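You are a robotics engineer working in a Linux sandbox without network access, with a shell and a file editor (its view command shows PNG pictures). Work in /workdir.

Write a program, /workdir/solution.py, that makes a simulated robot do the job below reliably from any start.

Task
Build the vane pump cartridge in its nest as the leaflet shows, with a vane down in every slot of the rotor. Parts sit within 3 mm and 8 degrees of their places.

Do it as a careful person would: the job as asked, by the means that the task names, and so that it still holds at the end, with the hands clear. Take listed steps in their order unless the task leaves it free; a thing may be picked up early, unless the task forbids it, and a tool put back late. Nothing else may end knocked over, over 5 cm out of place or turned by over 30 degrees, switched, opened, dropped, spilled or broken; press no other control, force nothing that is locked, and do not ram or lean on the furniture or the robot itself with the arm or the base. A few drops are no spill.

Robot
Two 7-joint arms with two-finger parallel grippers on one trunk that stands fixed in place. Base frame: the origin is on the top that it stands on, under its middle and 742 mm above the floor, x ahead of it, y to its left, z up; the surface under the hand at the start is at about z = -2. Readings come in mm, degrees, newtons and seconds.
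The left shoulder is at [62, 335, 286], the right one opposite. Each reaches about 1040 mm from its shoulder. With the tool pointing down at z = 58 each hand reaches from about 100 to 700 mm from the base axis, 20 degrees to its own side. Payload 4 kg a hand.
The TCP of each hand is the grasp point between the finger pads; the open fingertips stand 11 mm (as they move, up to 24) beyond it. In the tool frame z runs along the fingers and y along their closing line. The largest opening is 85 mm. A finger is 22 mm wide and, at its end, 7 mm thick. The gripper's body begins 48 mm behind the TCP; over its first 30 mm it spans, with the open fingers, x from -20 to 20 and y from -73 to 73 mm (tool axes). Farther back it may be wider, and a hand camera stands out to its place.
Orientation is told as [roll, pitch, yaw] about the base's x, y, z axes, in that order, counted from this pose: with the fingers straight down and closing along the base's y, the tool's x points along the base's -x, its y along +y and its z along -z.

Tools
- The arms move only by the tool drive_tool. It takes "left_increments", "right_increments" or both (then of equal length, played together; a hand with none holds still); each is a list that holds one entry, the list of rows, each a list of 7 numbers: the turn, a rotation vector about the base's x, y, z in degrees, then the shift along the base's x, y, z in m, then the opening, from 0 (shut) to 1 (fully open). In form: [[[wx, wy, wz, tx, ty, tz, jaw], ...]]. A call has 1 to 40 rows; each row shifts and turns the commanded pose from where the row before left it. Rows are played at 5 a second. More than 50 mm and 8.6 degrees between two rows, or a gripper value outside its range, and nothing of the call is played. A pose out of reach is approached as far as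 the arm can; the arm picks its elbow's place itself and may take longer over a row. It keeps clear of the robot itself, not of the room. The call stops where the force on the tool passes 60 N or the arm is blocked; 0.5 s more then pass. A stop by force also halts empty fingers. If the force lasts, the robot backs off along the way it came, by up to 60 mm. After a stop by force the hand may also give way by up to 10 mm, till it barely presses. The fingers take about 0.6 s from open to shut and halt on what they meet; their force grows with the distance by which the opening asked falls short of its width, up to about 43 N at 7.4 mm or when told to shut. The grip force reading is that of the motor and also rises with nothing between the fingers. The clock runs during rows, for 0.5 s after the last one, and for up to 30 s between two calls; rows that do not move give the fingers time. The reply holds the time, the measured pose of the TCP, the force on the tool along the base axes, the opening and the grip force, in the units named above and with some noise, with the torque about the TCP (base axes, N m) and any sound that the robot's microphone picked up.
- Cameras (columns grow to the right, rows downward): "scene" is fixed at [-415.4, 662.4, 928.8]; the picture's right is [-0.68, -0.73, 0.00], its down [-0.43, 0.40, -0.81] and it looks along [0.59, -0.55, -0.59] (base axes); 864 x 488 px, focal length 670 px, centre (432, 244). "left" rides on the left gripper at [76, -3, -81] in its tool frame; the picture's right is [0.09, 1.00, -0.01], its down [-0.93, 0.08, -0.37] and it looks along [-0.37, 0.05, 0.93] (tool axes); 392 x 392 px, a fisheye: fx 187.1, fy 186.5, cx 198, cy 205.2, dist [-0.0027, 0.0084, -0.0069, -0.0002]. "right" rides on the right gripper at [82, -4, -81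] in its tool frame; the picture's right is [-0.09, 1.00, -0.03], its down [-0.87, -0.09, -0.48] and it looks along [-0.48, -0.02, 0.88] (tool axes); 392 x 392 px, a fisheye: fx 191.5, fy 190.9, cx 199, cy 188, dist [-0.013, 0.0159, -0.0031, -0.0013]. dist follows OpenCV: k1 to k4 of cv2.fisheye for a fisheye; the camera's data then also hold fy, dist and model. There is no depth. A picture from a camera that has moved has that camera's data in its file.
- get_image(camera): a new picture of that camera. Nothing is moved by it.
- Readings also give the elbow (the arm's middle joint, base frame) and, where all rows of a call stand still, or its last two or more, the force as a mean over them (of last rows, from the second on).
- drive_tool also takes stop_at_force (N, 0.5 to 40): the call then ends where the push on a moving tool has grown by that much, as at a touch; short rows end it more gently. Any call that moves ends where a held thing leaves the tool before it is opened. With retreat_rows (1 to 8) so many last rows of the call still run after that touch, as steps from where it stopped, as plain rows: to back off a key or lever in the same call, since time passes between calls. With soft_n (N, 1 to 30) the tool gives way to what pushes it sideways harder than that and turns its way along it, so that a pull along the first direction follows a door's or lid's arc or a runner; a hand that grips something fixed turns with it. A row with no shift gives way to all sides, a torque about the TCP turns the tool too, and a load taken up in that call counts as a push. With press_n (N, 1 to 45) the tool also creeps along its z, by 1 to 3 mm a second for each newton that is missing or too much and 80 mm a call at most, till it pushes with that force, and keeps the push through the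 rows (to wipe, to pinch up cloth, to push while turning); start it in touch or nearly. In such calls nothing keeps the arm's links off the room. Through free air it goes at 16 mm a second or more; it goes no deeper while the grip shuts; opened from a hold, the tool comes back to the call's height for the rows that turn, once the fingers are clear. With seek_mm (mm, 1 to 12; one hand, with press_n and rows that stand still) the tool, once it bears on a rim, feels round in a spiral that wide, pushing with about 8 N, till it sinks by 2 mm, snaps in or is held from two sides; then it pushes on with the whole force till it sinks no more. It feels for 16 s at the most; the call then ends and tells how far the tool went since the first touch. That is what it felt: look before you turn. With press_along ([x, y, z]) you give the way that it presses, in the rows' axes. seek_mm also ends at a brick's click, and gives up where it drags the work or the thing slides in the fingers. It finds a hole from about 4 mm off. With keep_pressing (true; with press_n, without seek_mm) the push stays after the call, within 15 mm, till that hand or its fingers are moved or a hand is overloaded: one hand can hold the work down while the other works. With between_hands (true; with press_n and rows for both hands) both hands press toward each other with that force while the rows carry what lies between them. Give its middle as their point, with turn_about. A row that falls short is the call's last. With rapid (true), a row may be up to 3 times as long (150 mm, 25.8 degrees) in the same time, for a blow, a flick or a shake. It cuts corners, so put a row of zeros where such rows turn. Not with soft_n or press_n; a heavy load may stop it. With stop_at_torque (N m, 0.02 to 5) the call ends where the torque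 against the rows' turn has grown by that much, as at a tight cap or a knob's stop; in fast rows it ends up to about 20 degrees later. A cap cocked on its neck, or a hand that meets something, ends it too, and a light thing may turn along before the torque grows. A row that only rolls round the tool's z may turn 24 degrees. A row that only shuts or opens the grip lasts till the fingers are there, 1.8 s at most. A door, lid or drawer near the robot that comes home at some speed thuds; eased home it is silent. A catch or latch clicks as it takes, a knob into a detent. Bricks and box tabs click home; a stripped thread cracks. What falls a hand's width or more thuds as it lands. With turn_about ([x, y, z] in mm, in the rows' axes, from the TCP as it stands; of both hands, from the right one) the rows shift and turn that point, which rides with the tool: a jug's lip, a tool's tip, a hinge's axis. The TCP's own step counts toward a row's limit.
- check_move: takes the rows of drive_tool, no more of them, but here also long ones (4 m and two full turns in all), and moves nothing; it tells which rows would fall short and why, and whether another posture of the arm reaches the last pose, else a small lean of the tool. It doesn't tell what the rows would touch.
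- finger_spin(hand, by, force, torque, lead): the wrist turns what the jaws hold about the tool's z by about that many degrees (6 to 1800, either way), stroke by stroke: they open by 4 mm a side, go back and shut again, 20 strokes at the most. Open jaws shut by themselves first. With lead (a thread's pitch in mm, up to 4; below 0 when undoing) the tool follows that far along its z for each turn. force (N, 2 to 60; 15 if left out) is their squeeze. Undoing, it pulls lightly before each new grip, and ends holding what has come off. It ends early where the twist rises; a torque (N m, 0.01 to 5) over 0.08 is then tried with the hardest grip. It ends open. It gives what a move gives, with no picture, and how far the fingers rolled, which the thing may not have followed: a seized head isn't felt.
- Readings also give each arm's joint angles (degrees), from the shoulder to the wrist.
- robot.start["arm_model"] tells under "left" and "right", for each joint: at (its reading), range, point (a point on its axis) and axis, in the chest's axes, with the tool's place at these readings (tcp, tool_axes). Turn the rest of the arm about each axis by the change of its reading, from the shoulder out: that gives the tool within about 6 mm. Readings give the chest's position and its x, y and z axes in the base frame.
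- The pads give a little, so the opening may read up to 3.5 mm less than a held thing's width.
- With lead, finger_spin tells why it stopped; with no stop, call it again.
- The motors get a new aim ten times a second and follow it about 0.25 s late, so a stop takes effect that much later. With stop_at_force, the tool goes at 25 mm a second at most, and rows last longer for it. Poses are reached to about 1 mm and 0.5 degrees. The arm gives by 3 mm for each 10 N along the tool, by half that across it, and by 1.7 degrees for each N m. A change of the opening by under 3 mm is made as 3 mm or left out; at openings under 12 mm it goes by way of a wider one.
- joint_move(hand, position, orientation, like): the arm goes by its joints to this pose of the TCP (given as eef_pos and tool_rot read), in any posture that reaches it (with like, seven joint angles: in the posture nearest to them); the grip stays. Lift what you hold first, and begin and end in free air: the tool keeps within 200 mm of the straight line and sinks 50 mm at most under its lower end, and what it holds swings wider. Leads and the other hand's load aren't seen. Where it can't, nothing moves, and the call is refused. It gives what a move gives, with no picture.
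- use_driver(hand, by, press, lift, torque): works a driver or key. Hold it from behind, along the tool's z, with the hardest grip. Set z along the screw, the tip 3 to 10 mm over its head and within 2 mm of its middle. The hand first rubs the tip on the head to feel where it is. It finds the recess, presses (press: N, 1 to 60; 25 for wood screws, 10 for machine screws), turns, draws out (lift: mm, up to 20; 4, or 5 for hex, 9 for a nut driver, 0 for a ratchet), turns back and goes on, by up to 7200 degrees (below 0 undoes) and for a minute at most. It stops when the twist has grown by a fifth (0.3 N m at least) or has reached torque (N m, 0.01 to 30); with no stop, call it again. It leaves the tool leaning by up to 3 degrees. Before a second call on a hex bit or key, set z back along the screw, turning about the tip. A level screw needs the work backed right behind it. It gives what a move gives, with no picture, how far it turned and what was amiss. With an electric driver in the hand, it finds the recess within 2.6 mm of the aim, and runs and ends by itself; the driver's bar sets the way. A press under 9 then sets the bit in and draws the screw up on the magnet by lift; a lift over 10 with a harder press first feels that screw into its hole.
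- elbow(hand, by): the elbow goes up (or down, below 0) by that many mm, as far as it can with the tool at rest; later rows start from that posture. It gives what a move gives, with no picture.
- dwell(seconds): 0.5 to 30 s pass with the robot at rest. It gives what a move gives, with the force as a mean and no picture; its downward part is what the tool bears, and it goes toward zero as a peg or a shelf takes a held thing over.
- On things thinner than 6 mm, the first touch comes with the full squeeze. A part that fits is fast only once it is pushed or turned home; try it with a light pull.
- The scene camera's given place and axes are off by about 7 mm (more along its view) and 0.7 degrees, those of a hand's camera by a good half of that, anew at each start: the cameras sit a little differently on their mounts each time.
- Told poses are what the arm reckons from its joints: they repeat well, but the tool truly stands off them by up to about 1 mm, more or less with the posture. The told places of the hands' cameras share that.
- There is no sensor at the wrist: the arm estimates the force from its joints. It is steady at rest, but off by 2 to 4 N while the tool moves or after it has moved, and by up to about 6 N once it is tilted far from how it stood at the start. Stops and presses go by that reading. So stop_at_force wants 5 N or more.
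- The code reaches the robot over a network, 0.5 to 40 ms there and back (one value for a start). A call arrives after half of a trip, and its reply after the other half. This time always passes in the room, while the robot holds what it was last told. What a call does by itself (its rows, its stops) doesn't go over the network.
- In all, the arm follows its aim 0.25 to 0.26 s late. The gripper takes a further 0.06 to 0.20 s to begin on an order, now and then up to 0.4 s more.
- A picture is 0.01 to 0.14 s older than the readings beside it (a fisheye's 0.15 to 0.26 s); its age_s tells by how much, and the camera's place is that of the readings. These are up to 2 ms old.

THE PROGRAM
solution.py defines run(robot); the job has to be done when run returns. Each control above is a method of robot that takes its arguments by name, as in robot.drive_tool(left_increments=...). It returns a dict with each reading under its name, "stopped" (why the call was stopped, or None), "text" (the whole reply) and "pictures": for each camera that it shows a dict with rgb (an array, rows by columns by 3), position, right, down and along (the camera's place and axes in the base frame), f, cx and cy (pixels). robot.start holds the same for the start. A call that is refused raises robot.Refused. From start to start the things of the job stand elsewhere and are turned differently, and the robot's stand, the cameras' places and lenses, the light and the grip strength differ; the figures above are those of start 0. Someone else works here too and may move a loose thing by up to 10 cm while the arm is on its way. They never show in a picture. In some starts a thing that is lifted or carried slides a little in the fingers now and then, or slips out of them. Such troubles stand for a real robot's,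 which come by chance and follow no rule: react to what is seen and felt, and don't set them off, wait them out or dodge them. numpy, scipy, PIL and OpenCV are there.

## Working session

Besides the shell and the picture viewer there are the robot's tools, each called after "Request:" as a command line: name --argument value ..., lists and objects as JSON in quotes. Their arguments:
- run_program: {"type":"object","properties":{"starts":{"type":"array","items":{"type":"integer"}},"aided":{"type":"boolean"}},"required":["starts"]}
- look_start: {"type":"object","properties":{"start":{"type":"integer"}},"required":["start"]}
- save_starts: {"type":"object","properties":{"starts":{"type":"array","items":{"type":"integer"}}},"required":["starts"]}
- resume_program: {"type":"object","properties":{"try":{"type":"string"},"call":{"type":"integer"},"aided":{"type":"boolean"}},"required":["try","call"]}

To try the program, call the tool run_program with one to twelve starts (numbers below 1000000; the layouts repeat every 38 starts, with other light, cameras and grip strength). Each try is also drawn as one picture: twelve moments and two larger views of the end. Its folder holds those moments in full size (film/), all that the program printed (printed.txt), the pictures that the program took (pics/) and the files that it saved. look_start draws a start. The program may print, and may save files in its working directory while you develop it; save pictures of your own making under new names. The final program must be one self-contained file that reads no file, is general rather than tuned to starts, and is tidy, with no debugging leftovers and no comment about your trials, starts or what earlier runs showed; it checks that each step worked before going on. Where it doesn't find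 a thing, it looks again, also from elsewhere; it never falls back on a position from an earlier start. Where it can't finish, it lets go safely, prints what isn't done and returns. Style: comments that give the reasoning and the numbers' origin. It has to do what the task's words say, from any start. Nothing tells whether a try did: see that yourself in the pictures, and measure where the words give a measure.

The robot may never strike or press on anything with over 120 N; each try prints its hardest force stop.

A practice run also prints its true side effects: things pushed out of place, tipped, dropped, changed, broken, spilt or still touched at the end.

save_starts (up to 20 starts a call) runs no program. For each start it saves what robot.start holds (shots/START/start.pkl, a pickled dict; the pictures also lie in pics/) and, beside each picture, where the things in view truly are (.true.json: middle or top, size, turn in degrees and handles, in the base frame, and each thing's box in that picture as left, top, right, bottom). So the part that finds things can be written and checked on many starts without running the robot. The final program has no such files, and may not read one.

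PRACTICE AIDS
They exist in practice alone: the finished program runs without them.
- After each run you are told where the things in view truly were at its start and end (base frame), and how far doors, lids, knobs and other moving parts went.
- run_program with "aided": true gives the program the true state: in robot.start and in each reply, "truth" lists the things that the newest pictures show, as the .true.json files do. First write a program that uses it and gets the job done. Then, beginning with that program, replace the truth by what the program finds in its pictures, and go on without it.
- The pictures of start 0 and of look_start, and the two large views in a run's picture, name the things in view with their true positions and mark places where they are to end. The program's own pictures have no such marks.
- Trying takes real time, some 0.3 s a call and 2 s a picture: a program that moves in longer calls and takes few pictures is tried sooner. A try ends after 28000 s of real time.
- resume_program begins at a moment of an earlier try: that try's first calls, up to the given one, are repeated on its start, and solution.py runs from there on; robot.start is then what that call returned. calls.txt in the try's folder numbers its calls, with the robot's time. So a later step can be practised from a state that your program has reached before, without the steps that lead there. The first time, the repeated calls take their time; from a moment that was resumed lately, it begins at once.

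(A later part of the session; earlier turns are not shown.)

View /workdir/v/a.png

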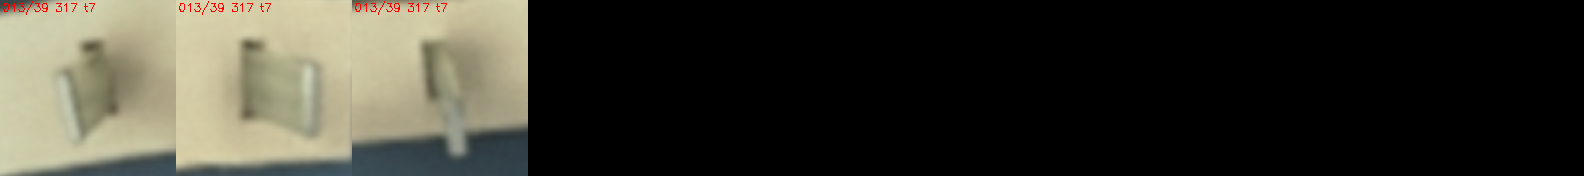

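```bash
cd /workdir && wc -l src/*.py rec.py && cat src/p1_geom.py src/p2_models.py
```

```text
  423 src/p1_geom.py
  143 src/p2_models.py
  132 src/p3_find.py
   69 src/p4_parts.py
  156 src/p5_arm.py
  135 src/p6_bench.py
  289 src/p7_job.py
   32 rec.py
 1379 total
import itertools
from collections import namedtuple
from operator import itemgetter

import cv2
import numpy as np
from scipy import ndimage
from scipy.spatial.transform import Rotation

UP = np.array([0.0, 0.0, 1.0])
first_of, last_of = itemgetter(0), itemgetter(-1)


# ---------------------------------------------------------------------------
# Poses (4 x 4 matrices, mm) and small helpers; angles are in degrees
# ---------------------------------------------------------------------------

def pose(place=(0, 0, 0), axes=None):
    matrix = np.eye(4)
    matrix[:3, 3] = place
    if axes is not None:
        matrix[:3, :3] = axes
    return matrix


def turn(vector):
    return cv2.Rodrigues(np.radians(np.asarray(vector, float)))[0]


def turn_vector(axes):
    return Rotation.from_matrix(axes).as_rotvec(degrees=True)


def flat_pose(place, yaw=0.0):
    return pose(place, turn([0, 0, yaw]))


def inverse(matrix):
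    return pose(-matrix[:3, :3].T @ matrix[:3, 3], matrix[:3, :3].T)


def apply(matrix, points):
    return np.asarray(points, float) @ matrix[:3, :3].T + matrix[:3, 3]


def nudged(matrix, step):
    """The pose shifted by step[:3] and turned by step[3:6], in its own axes."""
    return matrix @ pose(step[:3], turn(step[3:6]))


def shifted(matrix, shift):
    return pose(shift) @ matrix


def yaw_of(matrix):
    return np.degrees(np.arctan2(matrix[1, 0] - matrix[0, 1], matrix[0, 0] + matrix[1, 1]))


def tilt_of(matrix):
    return np.degrees(np.arccos(np.clip(matrix[2, 2], -1, 1)))


def wrap(angle, period=360.0):
    return (angle + period / 2) % period - period / 2


def heading(angle):
    angle = np.radians(angle)
    return np.stack([np.cos(angle), np.sin(angle), np.zeros_like(angle)], -1)


def length(vectors):
    return np.sqrt(np.einsum("...i,...i", vectors, vectors))


def unit(vectors):
    return vectors / (length(vectors)[..., None] + 1e-12)


def grid(xs, ys, z=0.0):
    x, y = np.meshgrid(xs, ys)
    return np.stack([x, y, np.full(x.shape, float(z))], -1)


def box_hides(eye, points, low, high):
    """Which points an axis-parallel box hides from the eye."""
    ray = points - eye
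    ray = np.where(np.abs(ray) < 1e-9, 1e-9, ray)
    a, b = (np.asarray(low) - eye) / ray, (np.asarray(high) - eye) / ray
    enter, leave = np.minimum(a, b).max(-1), np.maximum(a, b).min(-1)
    return (enter < leave) & (enter < 1) & (leave > 0)


def post_hides(eye, points, x, y, radius, foot, top):
    """Which points an upright cylinder hides from an eye above it."""
    ray = eye - points
    rise = np.maximum(ray[..., 2], 1e-6)
    first = np.maximum((foot - points[..., 2]) / rise, 0)
    last = (top - points[..., 2]) / rise
    to_axis = np.array([x, y]) - points[..., :2]
    nearest = (to_axis * ray[..., :2]).sum(-1) / ((ray[..., :2] ** 2).sum(-1) + 1e-9)
    nearest = np.clip(nearest, first, last)
    return (last > 1e-4) & (length(to_axis - nearest[..., None] * ray[..., :2]) < radius)


def fingertip(opening):
    """How far the fingertips stand beyond the TCP.

    They swing on a 57 mm parallelogram: 24 mm when shut, 11 mm when open.
    """
    sine = opening / 2 / 57.15 - 0.101
    return 24.0 + 57.15 * (np.sqrt(1 - sine ** 2) - 0.9949)


# ---------------------------------------------------------------------------
# Pictures
# ---------------------------------------------------------------------------

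def camera_pose(picture):
    axes = np.stack([picture[name] for name in ("right", "down", "along")], 1)
    u, _, vt = np.linalg.svd(axes)
    return pose(picture["position"], u @ vt)


class View:
    """A picture with its lens and its place. `arm` carries the camera, if any."""

    def __init__(self, picture, arm=None):
        self.rgb = np.asarray(picture["rgb"], np.float32)
        self.smooth = cv2.GaussianBlur(self.rgb, (0, 0), 0.6)
        self.focal = np.array([picture["f"], picture.get("fy", picture["f"])])
        self.centre = np.array([picture["cx"], picture["cy"]])
        self.dist = picture["dist"] if picture.get("model") == "fisheye" else None
        self.told = camera_pose(picture)
        self.arm = arm
        self.fields = {}
        if arm is not None:
            self.tool = self.told @ inverse(arm.told_mount)
            self.opening = arm.opening

    @property
    def camera(self):
        return self.told if self.arm is None else self.tool @ self.arm.mount

    def pixels(self, local):
        """Pixels of points given in the camera's own axes."""
        if self.dist is None:
            return self.centre + self.focal * local[..., :2] / np.maximum(local[..., 2:], 1.0)
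        off_axis = length(local[..., :2]) + 1e-9
        angle = np.arctan2(off_axis, local[..., 2])
        square = np.minimum(angle * angle, 2.0)
        k = self.dist
        bent = angle * (1 + square * (k[0] + square * (k[1] + square * (k[2] + square * k[3]))))
        return self.centre + self.focal * local[..., :2] * (bent / off_axis)[..., None]

    def project(self, points):
        return self.pixels(apply(inverse(self.camera), points))

    def shows(self, points, mind_gripper=True):
        """Which points lie in the picture and not behind the camera's own gripper."""
        pixels = self.project(points)
        size = np.array(self.rgb.shape[1::-1])
        seen = ((pixels > 3) & (pixels < size - 4)).all(-1)
        if self.dist is not None:  # the fisheye's disc ends about 1.1 rad off its axis
            seen &= length((pixels - self.centre) / self.focal) < 1.04
        if self.arm is not None and mind_gripper:
            eye, local = self.arm.mount[:3, 3], apply(inverse(self.tool), points)
            half, tip = self.opening / 2, fingertip(self.opening)
            seen &= ~box_hides(eye, local, (-22, -75, -150), (22, 75, tip - 36))
            for side in ((1, 1, 1), (1, -1, 1)):
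                seen &= ~box_hides(eye * side, local * side,
                                   (-12, half - 1, -60), (12, half + 9, tip + 1.5))
                seen &= ~box_hides(eye * side, local * side,
                                   (-12, half + 5, -60), (12, half + 17, tip - 6))
        return seen

    def colours(self, points):
        return lookup(self.smooth, self.project(points))

    def edge_match(self, points, along, blur):
        """From -1 to 1: how well the picture shows edges through the points along `along`."""
        if blur not in self.fields:
            self.fields[blur] = cv2.GaussianBlur(edge_field(self.smooth), (0, 0), blur)
        pixels = self.project(points)
        x, y = np.moveaxis(unit(self.project(points + 0.1 * along) - pixels), -1, 0)
        field = lookup(self.fields[blur], pixels, cv2.INTER_LINEAR)
        return field[..., 0] * (y * y - x * x) - field[..., 1] * 2 * x * y


def edge_field(rgb):
    """The gradient's direction as a doubled angle, so that both signs count alike.

    Its length levels off, so that a faint edge counts nearly as much as a stark one.
    """
    dx, dy = (cv2.Scharr(rgb, cv2.CV_32F, *order) / 32 for order in ((1, 0), (0, 1)))
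    field = np.stack([(dx * dx - dy * dy).mean(-1), (2 * dx * dy).mean(-1)], -1)
    strength = np.sqrt(length(field))[..., None]
    return field / (strength * strength + 6 * strength + 6)


def lookup(image, pixels, how=cv2.INTER_CUBIC):
    """The image's values at any array of pixel positions."""
    flat = pixels.reshape(-1, 2).astype(np.float32)
    count = len(flat)
    flat = np.concatenate([flat, np.zeros((1024 - count % 1024, 2), np.float32)])
    values = cv2.remap(image, flat.reshape(-1, 1024, 2), None, how)
    return values.reshape(len(flat), -1)[:count].reshape(pixels.shape[:-1] + image.shape[2:])


# ---------------------------------------------------------------------------
# Edge models and how they are fitted to pictures
# ---------------------------------------------------------------------------

class Edges:
    """Sample points on a thing's edges, in its own frame.

    across: the direction across the edge, in the face that it bounds.
    wall:   from the edge to the other end of the wall below it.
    sign:   +1 where the picture gets lighter along `across`, -1 darker, 0 either.
    posts:  upright cylinders (x, y, radius, foot, top) that may hide samples.
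    boxes:  likewise, boxes (low corner, high corner).
    """

    def __init__(self, points, along, across, wall=0.0, sign=0, posts=(), boxes=()):
        self.points = np.asarray(points, float)
        self.along = np.broadcast_to(along, self.points.shape)
        self.across = np.broadcast_to(across, self.points.shape)
        self.wall = np.broadcast_to(wall, len(self.points))
        self.sign = np.broadcast_to(sign, len(self.points))
        self.posts, self.boxes = list(posts), list(boxes)

    @staticmethod
    def join(pieces, scale=1.0, posts=(), boxes=()):
        def all_of(name):
            return np.concatenate([getattr(piece, name) for piece in pieces])
        return Edges(all_of("points") * scale, all_of("along"), all_of("across"),
                     all_of("wall") * scale, all_of("sign"),
                     [np.multiply(post, scale) for post in posts],
                     [np.multiply(box, scale) for box in boxes])


def arc(x, y, z, radius, count, span=(0, 360), hole=False, **more):
    angles = span[0] + (span[1] - span[0]) * (np.arange(count) + 0.5) / count
    out = heading(angles)
    return Edges((x, y, z) + radius * out, heading(angles + 90), -out if hole else out, **more)


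def line(start, end, across, count, **more):
    start, end = np.asarray(start, float), np.asarray(end, float)
    share = (np.arange(count)[:, None] + 0.5) / count
    return Edges(start + share * (end - start), unit(end - start), np.asarray(across, float), **more)


def visible_samples(view, edges, place, mind_gripper=True):
    """Samples that show as clean edges: (indices, pixels, pixel normals)."""
    eye = apply(inverse(place), view.camera[:3, 3])
    points = apply(place, edges.points)
    seen = view.shows(points, mind_gripper)
    for post in edges.posts:
        seen &= ~post_hides(eye, edges.points, *post)
    for box in edges.boxes:
        seen &= ~box_hides(eye, edges.points, *box)
    pixels = view.project(points)
    along = unit(view.project(apply(place, edges.points + 0.1 * edges.along)) - pixels)
    normals = along[:, ::-1] * (1, -1)
    across = view.project(apply(place, edges.points + 0.1 * edges.across)) - pixels
    normals *= np.where((normals * across).sum(-1) < 0, -1, 1)[:, None]
    # A wall that shows as a sliver blurs into the edge above it and shifts it.
    foot = view.project(apply(place, edges.points - edges.wall[:, None] * UP))
    sliver = ((foot - pixels) * normals).sum(-1)
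    seen &= (sliver < 0.5) | (sliver > 3.0)
    index = np.flatnonzero(seen)
    return index, pixels[index], normals[index]


def edge_profiles(view, pixels, normals, sign, offsets):
    """Colour gradient (grey levels a pixel) at offsets along each normal."""
    step = offsets[1] - offsets[0]
    stations = np.append(offsets - step / 2, offsets[-1] + step / 2)
    spots = pixels[:, None] + stations[:, None] * normals[:, None]
    along = normals[:, None, ::-1] * (1, -1)
    colours = sum(lookup(view.smooth, spots + k * along) for k in (-1, 0, 1)) / 3
    change = np.diff(colours, axis=1) / step
    strength = length(change) / np.sqrt(3)
    return np.where(sign[:, None] * change.sum(-1) < 0, 0, strength)


class Matches:
    """Where a picture shows the edges that a model expects within `reach` pixels."""

    def __init__(self, view, edges, place, reach, mind_gripper=True):
        index, pixels, normals = visible_samples(view, edges, place, mind_gripper)
        offsets = np.arange(-reach - 0.5, reach + 0.51, 0.5)
        strength = edge_profiles(view, pixels, normals, edges.sign[index], offsets)
        inner = strength[:, 1:-1]
        peaks = (inner >= strength[:, :-2]) & (inner > strength[:, 2:])
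        merit = peaks * inner * np.exp(-0.5 * (offsets[1:-1] / reach) ** 2)
        rows, best = np.arange(len(index)), merit.argmax(1)
        before, at, after = (strength[rows, best + k] for k in range(3))
        vertex = 0.5 * (before - after) / np.minimum(before - 2 * at + after, -1e-6)
        offset = offsets[best + 1] + 0.5 * np.clip(vertex, -0.5, 0.5)
        found = peaks[rows, best] & (at > 2.5)  # grain alone gives 1 to 2 levels a pixel
        self.view, self.expected = view, len(index)
        self.index, self.normals = index[found], normals[found]
        self.pixels = (pixels + offset[:, None] * normals)[found]
        self.weight = np.minimum(at[found] / 10, 1)

    def misses(self, in_camera, points):
        """Pixels by which the model, at this pose in the camera's axes, misses the edges."""
        pixels = self.view.pixels(apply(in_camera, points[self.index]))
        return ((pixels - self.pixels) * self.normals).sum(-1)


EDGE_NOISE = 0.3  # pixels


def solve(misses, weight, values, spread, tolerance, rounds=3):
    """Robust Gauss-Newton steps. `spread` is how far each value may stray from zero."""
    values, spread = np.array(values, float), np.asarray(spread, float)
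    free = np.flatnonzero(spread > 0)
    now = misses(values)
    steps = np.minimum(spread, 1.0) * 1e-3
    slopes = np.stack([(misses(values + steps[k] * (np.arange(len(values)) == k)) - now) / steps[k]
                       for k in free], 1)
    for _ in range(rounds):
        trust = weight / (1 + (now / tolerance) ** 2) ** 2 / EDGE_NOISE ** 2
        normal = slopes.T @ (slopes * trust[:, None]) + np.diag(spread[free] ** -2)
        pull = slopes.T @ (trust * now) + values[free] / spread[free] ** 2
        values[free] -= np.linalg.solve(normal, pull)
        now = misses(values)
    return values, now


def fit_pose(views, edges, start, spread, reaches=(5, 3, 2, 1.5), in_hand=False):
    """Fit a model to pictures: (pose, share of its visible edges that were found).

    With in_hand the pose is in the tool's frame, else in the base frame.
    """
    step, share = np.zeros(6), 0.0
    frames = [view.tool if in_hand else np.eye(4) for view in views]
    lenses = [inverse(view.camera) @ frame for view, frame in zip(views, frames)]
    for reach in reaches:
        place = nudged(start, step)
        found = [Matches(view, edges, frame @ place, reach) for view, frame in zip(views, frames)]
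        weight = np.concatenate([m.weight for m in found])
        if len(weight) < 8:
            return place, 0.0

        def misses(trial):
            moved = nudged(start, trial)
            return np.concatenate([m.misses(lens @ moved, edges.points)
                                   for m, lens in zip(found, lenses)])

        step, left = solve(misses, weight, step, spread, 0.6 * reach)
        share = (np.abs(left) < 0.7).sum() / sum(m.expected for m in found)
    return nudged(start, step), share


def match_scores(view, edges, start, steps, blur, mind_gripper=True):
    """The mean edge match of a model at the start pose nudged by each of the steps."""
    index = visible_samples(view, edges, start, mind_gripper)[0]
    if len(index) < 4:
        return np.zeros(len(steps))
    turns = Rotation.from_rotvec(steps[:, 3:], degrees=True).as_matrix().transpose(0, 2, 1)
    points = apply(start, edges.points[index] @ turns + steps[:, None, :3])
    along = edges.along[index] @ turns @ start[:3, :3].T
    return view.edge_match(points, along, blur).mean(-1)


def search_pose(views, edges, start, spread, blurs):
    """Narrow down on the best matching pose by sampling: (pose, mean score).

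    Unlike fit_pose it is not caught by the wrong one of two close, parallel edges.
    """
    random = np.random.default_rng(0)
    middle, scatter = edges.points.mean(0), np.diag(np.square(spread, dtype=float))
    for blur in blurs:
        draws = random.multivariate_normal(np.zeros(6), scatter, 400)
        steps = draws.copy()  # turn about the middle of the edges, not about the origin
        steps[:, :3] += middle - Rotation.from_rotvec(draws[:, 3:], degrees=True).apply(middle)
        scores = np.mean([match_scores(view, edges, start, steps, blur) for view in views], 0)
        best = np.argsort(-scores)[:24]
        start = nudged(start, steps[best[:6]].mean(0))
        scatter = np.cov(draws[best].T) + 0.05 * scatter
    return start, scores[best[:6]].mean()


def scan(views, edges, frame, xs, ys, yaws, blur, steepest=50.0):
    """Match an upright model at each place of a grid in `frame` and at each yaw.

    Edges at the model's own heights add up over the views; others smear out. A view
    counts where it looks down at most `steepest` degrees off the vertical.
    Returns the best score and the best yaw for each place.
    """
    upright = edges.along[:, 2] ** 2 > 0.5
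    layers = sorted(set(zip(edges.points[:, 2].round(3), upright)))
    diagonals = heading(np.array([0.0, 45.0])) @ frame[:3, :3].T
    maps = []
    for z, stands in layers:
        points = apply(frame, grid(xs, ys, z))
        ways = UP[None] if stands else diagonals
        total, count = np.zeros((len(ways), len(ys), len(xs))), np.full((len(ys), len(xs)), 0.5)
        for view in views:
            ray = view.camera[:3, 3] - points
            near = length(ray[..., :2]) < ray[..., 2] * np.tan(np.radians(steepest))
            near[near] = view.shows(points[near])
            total[:, near] += view.edge_match(points[near], ways[:, None], blur)
            count += near
        maps.append((total / count).astype(np.float32))
    pitch = xs[1] - xs[0]
    half = int(length(edges.points[:, :2]).max() / pitch) + 2
    cells = np.arange(-half, half + 1)
    scores = np.zeros((len(yaws), len(ys), len(xs)))
    for score, yaw in zip(scores, yaws):
        points, along = edges.points @ turn(yaw * UP).T, edges.along @ turn(yaw * UP).T
        columns, rows = (np.maximum(1 - np.abs(points[:, [k]] / pitch - cells), 0) for k in (0, 1))
        doubled = [along[:, 0] ** 2 - along[:, 1] ** 2, 2 * along[:, 0] * along[:, 1]]
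        for (z, stands), layer in zip(layers, maps):
            own = (points[:, 2].round(3) == z) & (upright == stands)
            for image, weight in zip(layer, [1.0] if stands else doubled):
                score += cv2.filter2D(image, -1, (rows.T * (own * weight)) @ columns,
                                      borderType=cv2.BORDER_CONSTANT)
    return scores.max(0) / len(edges.points), np.asarray(yaws)[scores.argmax(0)]


# ---------------------------------------------------------------------------
# The kit. Sizes are measured from pictures, for a kit of scale 1 (board 600 mm
# long); the scale is found anew each time. The nest's frame has its origin on
# the board under the shaft, x through the dowels toward the vane racks and y
# toward the leaflet. A round part's origin is the middle of its underside.
# ---------------------------------------------------------------------------

BOARD_X, BOARD_Y, BOARD_THICK = (-300, 300), (-185, 95), 12
NEST_HALF, NEST_TOP = (50, 43), 10
BOLTS = [(x, y) for x in (-42, 42) for y in (-35, 35)]
RADIUS = 29                       # base plate, cam ring and top plate
PLATE_TOP, ROTOR_TOP = 16, 40     # rotor and ring stand on the base plate
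PART_HEIGHT = 24
DOWEL_AT, DOWEL_RADIUS, DOWEL_TOP = 24.8, 1.9, 50
SHAFT_RADIUS, SHAFT_TOP = 4.2, 56
ROTOR_RADIUS, HUB_RADIUS, FLANGE_TOP = 19.8, 13.5, 12
SLOT_ANGLES = 22.5 + 45 * np.arange(8)
SLOT_ROOT, SLOT_HALF = 9.0, 1.67
VANE = np.array([10.15, 2.6, 23.6])   # its frame has the origin in its middle
RACKS = [(177.5, 0), (177.5, -80)]
RACK_HALF, RACK_TOP = (85.6, 13.1), 7.3
RACK_SLOTS = [(x, y) for _, y in RACKS for x in (110, 155, 200, 245)]

# Shaft and dowels, with a margin for blur, as they hide what lies behind them.
PINS = [(0, 0, 7.5, PLATE_TOP, SHAFT_TOP + 1)] + [
    (x, 0, 3.5, PLATE_TOP, DOWEL_TOP + 1) for x in (-DOWEL_AT, DOWEL_AT)]


def bore_radius(angle):
    """The cam ring's bore is oval, and narrowest toward the dowels."""
    return 21.52 - 1.17 * np.cos(np.radians(2 * angle))


def bolt_pieces():
    return [arc(x, y, 10.8, 5.25, 12, sign=-1) for x, y in BOLTS]


def port_pieces():
    """The four dark kidney ports of the base plate."""
    pieces = []
    for middle in (45, 135, 225, 315):
        for side in (1, -1):
            pieces.append(arc(0, 0, PLATE_TOP, 16.95 + side * 1.73, 6,
                              (middle - 16, middle + 16), sign=side))
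            x, y, _ = 16.95 * heading(middle + side * 16.2)
            end = middle + side * 106.2
            pieces.append(arc(x, y, PLATE_TOP, 1.73, 3, (end - 50, end + 50), sign=1))
    return pieces


def rotor_pieces(z=PART_HEIGHT, slots=range(8)):
    pieces = []
    for angle in SLOT_ANGLES[list(slots)]:
        out, aside = heading(angle), heading(angle + 90)
        for side in (1, -1):
            flank = side * SLOT_HALF * aside + z * UP
            pieces.append(line(flank + 10.5 * out, flank + 18 * out, -side * aside, 5))
        root = SLOT_ROOT * out + z * UP
        pieces.append(line(root - 0.6 * aside, root + 0.6 * aside, out, 2))
    return pieces


def nest_edges(scale):
    heads = [(x, y, 4.6, 11, 15) for x, y in BOLTS]
    return Edges.join(bolt_pieces() + port_pieces(), scale, PINS + heads)


def rotor_edges(scale):
    pieces = rotor_pieces()
    for angle in np.arange(0.0, 360, 45):
        pieces.append(arc(0, 0, PART_HEIGHT, 19.3, 5, (angle - 15, angle + 15), wall=PART_HEIGHT))
    for angle in np.arange(0.0, 360, 90):
        middle, aside = 4.78 * heading(angle) + PART_HEIGHT * UP, 3.5 * heading(angle + 90)
        pieces.append(line(middle - aside, middle + aside, -heading(angle), 6, sign=-1))
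    return Edges.join(pieces, scale)


def ring_edges(scale):
    angles = np.arange(0, 360, 7.5)
    bore = Edges(heading(angles) * bore_radius(angles)[:, None] + PART_HEIGHT * UP,
                 heading(angles + 90), -heading(angles), wall=PART_HEIGHT)
    holes = [arc(x, 0, PART_HEIGHT, 2.0, 12, hole=True, sign=-1) for x in (-DOWEL_AT, DOWEL_AT)]
    return Edges.join([arc(0, 0, PART_HEIGHT, 28.74, 60, wall=PART_HEIGHT), bore] + holes, scale)


def cover_edges(scale):
    holes = [arc(x, 0, FLANGE_TOP, 2.2, 12, hole=True, sign=-1) for x in (-DOWEL_AT, DOWEL_AT)]
    rim = arc(0, 0, FLANGE_TOP, 28.65, 60, wall=FLANGE_TOP)
    bore = arc(0, 0, PART_HEIGHT, 4.65, 20, hole=True, sign=-1)
    hub = (0, 0, HUB_RADIUS + 1, FLANGE_TOP, PART_HEIGHT - 0.1)
    return Edges.join([rim, bore] + holes, scale, [hub])


def block_edges(size, scale, hidden_foot=0.0):
    """The top and the upright edges of a block; its origin is in its middle."""
    half = np.asarray(size) / 2
    corners = [half * (x, y, 1) for x, y in ((1, 1), (-1, 1), (-1, -1), (1, -1))]
    pieces = []
    for corner, after in zip(corners, corners[1:] + corners[:1]):
        inset = 0.6 * unit(after - corner)
        count = int(np.clip(length(after - corner) / 1.6, 3, 10))
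        pieces.append(line(corner + inset, after - inset, unit((corner + after) * (1, 1, 0)), count))
        if size[2] - hidden_foot > 5:
            foot = corner - (size[2] - hidden_foot) * UP
            pieces.append(line(foot, corner - UP, unit(corner * (1, 1, 0)), 6))
    return Edges.join(pieces, scale, boxes=[(0.05 - half, half - 0.05)])


def finger_edges(opening):
    """The outline of the finger pads and of their grey backing, in the tool's frame."""
    if opening < 0.5:
        opening = -1.9  # shut on nothing, the pads press into each other
    lines = [((11.12, 2.5, -3.4), (11.12, 5.5, -3.4), (0, 0, 1), 4, 0),
             ((11.12, 6.7, -34), (11.12, 6.7, -15), (0, 1, 0), 10, -1),
             ((7.08, 13.41, -31), (7.08, 13.41, -15), (0, 1, 0), 10, 1)]
    if opening > 30:  # the pads' inner faces show
        lines += [((-10.84, 0.14, -33), (-10.84, 0.14, -6), (-1, 0, 0), 10, 1),
                  ((-7, 0.14, 0), (7, 0.14, 0), (0, 0, 1), 8, 1),
                  ((11.12, 1.5, -34), (11.12, 1.5, -6), (0, 1, 0), 12, 1)]
    if opening < 60:
        lines.append(((7.08, 8.5, -6.58), (7.08, 10.5, -6.58), (0, 0, 1), 2, 1))
    tip = np.array([0, opening / 2, fingertip(opening)])
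    return Edges.join([line((tip + start) * side, (tip + end) * side, np.multiply(across, side),
                            count, sign=sign)
                       for start, end, across, count, sign in lines
                       for side in ((1, 1, 1), (1, -1, 1))])


def vane_edges(scale):
    return block_edges(VANE, scale, hidden_foot=RACK_TOP + 1)


# symmetry: the turn after which it looks the same; radius, face: of its widest face from above;
# width, depth: where it is gripped; meets, seat: its underside's height at the pins and at home.
Part = namedtuple("Part", "name edges symmetry radius face bronze width depth meets seat")
ROTOR = Part("rotor", rotor_edges, 90, ROTOR_RADIUS, PART_HEIGHT, False,
             2 * ROTOR_RADIUS, 15, SHAFT_TOP, PLATE_TOP)
RING = Part("cam ring", ring_edges, 180, RADIUS, PART_HEIGHT, False,
            2 * RADIUS, 15, DOWEL_TOP, PLATE_TOP)
COVER = Part("top port plate", cover_edges, 180, RADIUS, FLANGE_TOP, True,
             2 * HUB_RADIUS, 9, SHAFT_TOP, ROTOR_TOP)
```

```bash
cd /workdir && cat src/p3_find.py src/p4_parts.py
```

```text
# ---------------------------------------------------------------------------
# Finding things
# ---------------------------------------------------------------------------

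def warmth(colours):
    """Red against blue, whatever the light: about -0.4 on the board, 0.8 on bronze."""
    colours = np.maximum(colours, 0) + 8
    return np.log(colours[..., 0] / colours[..., 2])


def lightness(colours):
    return np.log(np.maximum(colours, 0).mean(-1) + 8)


def peaks(score, apart, count, least):
    """(row, column) of the highest local maxima."""
    tops = np.argwhere((score == ndimage.maximum_filter(score, apart)) & (score > least))
    return sorted(map(tuple, tops), key=lambda top: -score[top])[:count]


def spot_nest(view):
    """The nest by its colours: (score up to 1, pose, scale).

    It is a bronze disc on a grey block with four light bolts, on a blue board,
    with two white racks on one side. The board's top is within 10 mm of z = 8.
    """
    floor = grid(np.arange(60, 950, 3.0), np.arange(-900, 900, 3.0), 22)
    warm = np.where(view.shows(floor), np.clip(warmth(view.colours(floor)), -0.3, 0.6), 0)
    discs = ndimage.gaussian_filter(warm, 5) - ndimage.gaussian_filter(warm, 14)
    around = heading(np.arange(0, 360, 30.0))
    corners = np.array([(x, y, 0) for x in (-1, 1) for y in (-1, 1)])
    along_racks = np.arange(98, 260, 22.5)
    patches = dict(
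        plate=22 * around + PLATE_TOP * UP,
        block=np.concatenate([corners * (x, y, 0) for x, y in ((43, 10), (43, 23), (29, 36), (10, 37))])
        + NEST_TOP * UP,
        bolts=corners * (42, 35, 0) + 13 * UP,
        beside=np.concatenate([corners * (x, y, 0) for x, y in ((66, 10), (66, 40), (45, 58), (15, 58))]),
        racks=grid(along_racks, [-88, -72, -8, 8], RACK_TOP).reshape(-1, 3),
        lanes=grid(along_racks, [-115, -40, 38]).reshape(-1, 3),
        board=grid(np.arange(-240, 241, 60), [-130, -70, 70]).reshape(-1, 3))

    def scores(trials):
        """Trials are rows of x, y, yaw and scale."""
        turns = Rotation.from_rotvec(trials[:, 2:3] * UP, degrees=True).as_matrix()
        origins = np.c_[trials[:, :2], np.full(len(trials), 8.0)]
        seen = {name: view.colours(points @ turns.transpose(0, 2, 1) * trials[:, 3, None, None]
                                   + origins[:, None])
                for name, points in patches.items()}

        def excess(measure, first, second, plenty):
            base = np.median(measure(seen[second]), axis=1, keepdims=True)
            return np.tanh((measure(seen[first]) - base) / plenty).mean(1)

        return np.mean([excess(warmth, "plate", "block", 0.3), excess(warmth, "block", "beside", 0.15),
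                        excess(lightness, "bolts", "block", 0.4), excess(lightness, "racks", "lanes", 0.3),
                        -excess(warmth, "board", "block", 0.15)], 0)

    best = (0.0, None, 1.0)
    for row, column in peaks(discs, 15, 5, 0.1):
        trial = np.array([*floor[row, column, :2], 0, 1])
        for steps in (((-4, 0, 4), (-4, 0, 4), np.arange(0, 360, 5), (-0.08, 0, 0.08)),
                      ((-2, 0, 2), (-2, 0, 2), np.arange(-4, 5, 2), np.arange(-0.06, 0.07, 0.03)),
                      ((-1, 0, 1), (-1, 0, 1), (-1, 0, 1), (-0.015, 0, 0.015))):
            trials = trial + np.array(list(itertools.product(*steps)))
            score = scores(trials)
            trial = trials[score.argmax()]
        if score.max() > best[0]:
            best = (score.max(), flat_pose((*trial[:2], 8), trial[2]), trial[3])
    return best


def seat_camera(arm, views):
    """Roughly correct where the hand camera sits, from where it sees its own fingers."""
    arm.mount = arm.told_mount
    aside, ahead = np.arange(-10, 10.1, 1.25), np.arange(-20, 20.1, 2)
    shifts = np.array(list(itertools.product(aside, aside, ahead))) @ arm.told_mount[:3, :3].T
    steps = np.c_[-shifts, np.zeros_like(shifts)]
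    scores = sum(match_scores(view, finger_edges(view.opening), view.tool, steps, 1.0, False)
                 for view in views)
    arm.mount = shifted(arm.told_mount, shifts[scores.argmax()])


def calibrate(arm, views, nest, scale):
    """Fit the camera's seat, the nest's pose and the kit's scale to several views of the nest.

    The fingers tell where the camera sits, the steps between the views how it is
    turned and how far away, and so how large, the nest is. `nest` and `scale` need
    to be right only as the first view sees them.
    Returns (nest, scale, share of the nest's edges found).
    """
    eye, still = views[0].camera[:3, 3], np.zeros((1, 6))

    def at_depth(factor):
        return pose(eye + factor * (nest[:3, 3] - eye), nest[:3, :3]), scale * factor

    def agreement(factor):
        place, size = at_depth(factor)
        return sum(match_scores(view, nest_edges(size), place, still, 1.0)[0] for view in views)

    nest, scale = at_depth(max(np.arange(0.85, 1.15, 0.01), key=agreement))
    fingers = [finger_edges(view.opening) for view in views]
    unit_points = nest_edges(1.0).points

    def state(values):
        return nudged(arm.told_mount, values[:6]), nudged(nest, values[6:12]), scale + values[12] / 100

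    values = np.zeros(13)
    values[:3] = apply(inverse(arm.told_mount), arm.mount[:3, 3])
    spread = [4, 4, 8, 0.4, 0.4, 0.4, 5, 5, 5, 0.1, 0.1, 3, 5]
    for reach in (4, 3, 2, 2, 1.5, 1.5):
        arm.mount, place, size = state(values)
        on_nest = [Matches(view, nest_edges(size), place, reach) for view in views]
        on_fingers = [Matches(view, edges, view.tool, min(reach, 2.5), False)
                      for view, edges in zip(views, fingers)]

        def misses(trial):
            mount, place, size = state(trial)
            return np.concatenate(
                [m.misses(inverse(m.view.tool @ mount) @ place, unit_points * size) for m in on_nest]
                + [m.misses(inverse(mount), edges.points) for m, edges in zip(on_fingers, fingers)])

        weight = np.concatenate([m.weight for m in on_nest + on_fingers])
        values, left = solve(misses, weight, values, spread, 0.6 * reach)
    arm.mount, place, size = state(values)
    hits = np.abs(left) < 0.7
    split = sum(len(m.weight) for m in on_nest)
    share = min(hits[:split].sum() / max(1, sum(m.expected for m in on_nest)),
                hits[split:].sum() / max(1, sum(m.expected for m in on_fingers)))
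    return flat_pose(place[:3, 3], yaw_of(place)), size, share


def board_grid(low, high, scale, pitch):
    """Grid lines over a piece of the board and the table just beside it."""
    return [np.arange(max(low[k], span[0] * scale - 70), min(high[k], span[1] * scale + 70), pitch)
            for k, span in enumerate((BOARD_X, BOARD_Y))]


def is_bronze(view, place, part, scale):
    """Whether the face is much warmer in colour than what lies round it."""
    around = heading(np.arange(0, 360, 20.0)) * part.radius
    face, beside = (warmth(view.colours(apply(place, (size * around + part.face * UP) * scale)))
                    for size in (0.87, 1.5))
    return np.median(face) > 0.35 + 0.3 * np.median(beside)


def spot_part(view, part, nest, scale):
    """Where one view suggests that a round part stands: (score, pose), the best first."""
    eye = apply(inverse(nest), view.camera[:3, 3])
    xs, ys = board_grid(eye - 1.2 * eye[2], eye + 1.2 * eye[2], scale, 1.5)
    yaws = np.arange(0, 45, 7.5) if part is ROTOR else np.arange(0, 180, 30.0)
    score, yaw = scan([view], part.edges(scale), nest, xs, ys, yaws, 0.7)
    found = []
    for row, column in peaks(score, 21, 5, 0.13):  # bare board and table stay under 0.1
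        place = nest @ flat_pose((xs[column], ys[row], 0), yaw[row, column])
        if np.hypot(xs[column], ys[row]) > RADIUS and is_bronze(view, place, part, scale) == part.bronze:
            found.append((score[row, column], place))
    return found


def measure_part(views, part, guess, scale):
    """A round part's pose from close views, the first from above: (pose, share of edges found).

    It may lie beside the board, or tilted on its edge.
    """
    edges, span = part.edges(scale), np.arange(-60.0, 61)
    near = length(grid(span, span)) < 28
    starts = []
    for drop in (0, BOARD_THICK * scale):
        frame = flat_pose(guess - drop * UP)
        score, yaw = scan(views[:1], edges, frame, span, span, np.arange(12) * part.symmetry / 12, 1.0)
        row, column = np.unravel_index((score * near).argmax(), score.shape)
        starts.append((score[row, column], frame @ flat_pose((span[column], span[row], 0), yaw[row, column])))
    place = max(starts, key=first_of)[1]
    place, _ = search_pose(views, edges, place, [1.5, 1.5, 6, 12, 12, 0], (3, 2.5, 2, 1.5, 1.2, 1, 0.7))
    place, _ = fit_pose(views, edges, place, [2, 2, 2, 3, 3, 0], (3, 2))
    steps = np.outer(np.arange(0, part.symmetry, 2.0), np.eye(6)[5])
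    scores = sum(match_scores(view, edges, place, steps, 0.7) for view in views)
    fits = [fit_pose(views, edges, nudged(place, steps[k]), [3, 3, 3, 4, 4, 4], (3, 2, 1.5))
            for k, in peaks(scores, 7, 4, -np.inf)]
    return max(fits, key=last_of)


def spot_vanes(views, nest, scale):
    """Where several views suggest that vanes stand: (score, pose), the best first."""
    eyes = apply(inverse(nest), [view.camera[:3, 3] for view in views])
    xs, ys = board_grid(eyes.min(0) - 80, eyes.max(0) + 80, scale, 1.0)
    frame = shifted(nest, VANE[2] / 2 * scale * UP)
    score, yaw = scan(views, vane_edges(scale), frame, xs, ys, np.arange(0, 180, 15.0), 0.6)
    # The long edges of the racks and of the board leave streaks; a vane leaves a dot.
    score -= np.maximum(ndimage.grey_opening(score, (1, 19)), ndimage.grey_opening(score, (25, 1)))
    return [(score[row, column], frame @ flat_pose((xs[column], ys[row], 0), yaw[row, column]))
            for row, column in peaks(score, 17, 40, 0.06)]


def measure_vane(views, guess, scale):
    """A standing or leaning vane's pose from close views: (pose, score)."""
    return search_pose(views, vane_edges(scale), guess, [1.5, 1.5, 0.3, 6, 3, 10],
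                       (1.5, 1, 0.7, 0.5, 0.5, 0.5, 0.5))
```

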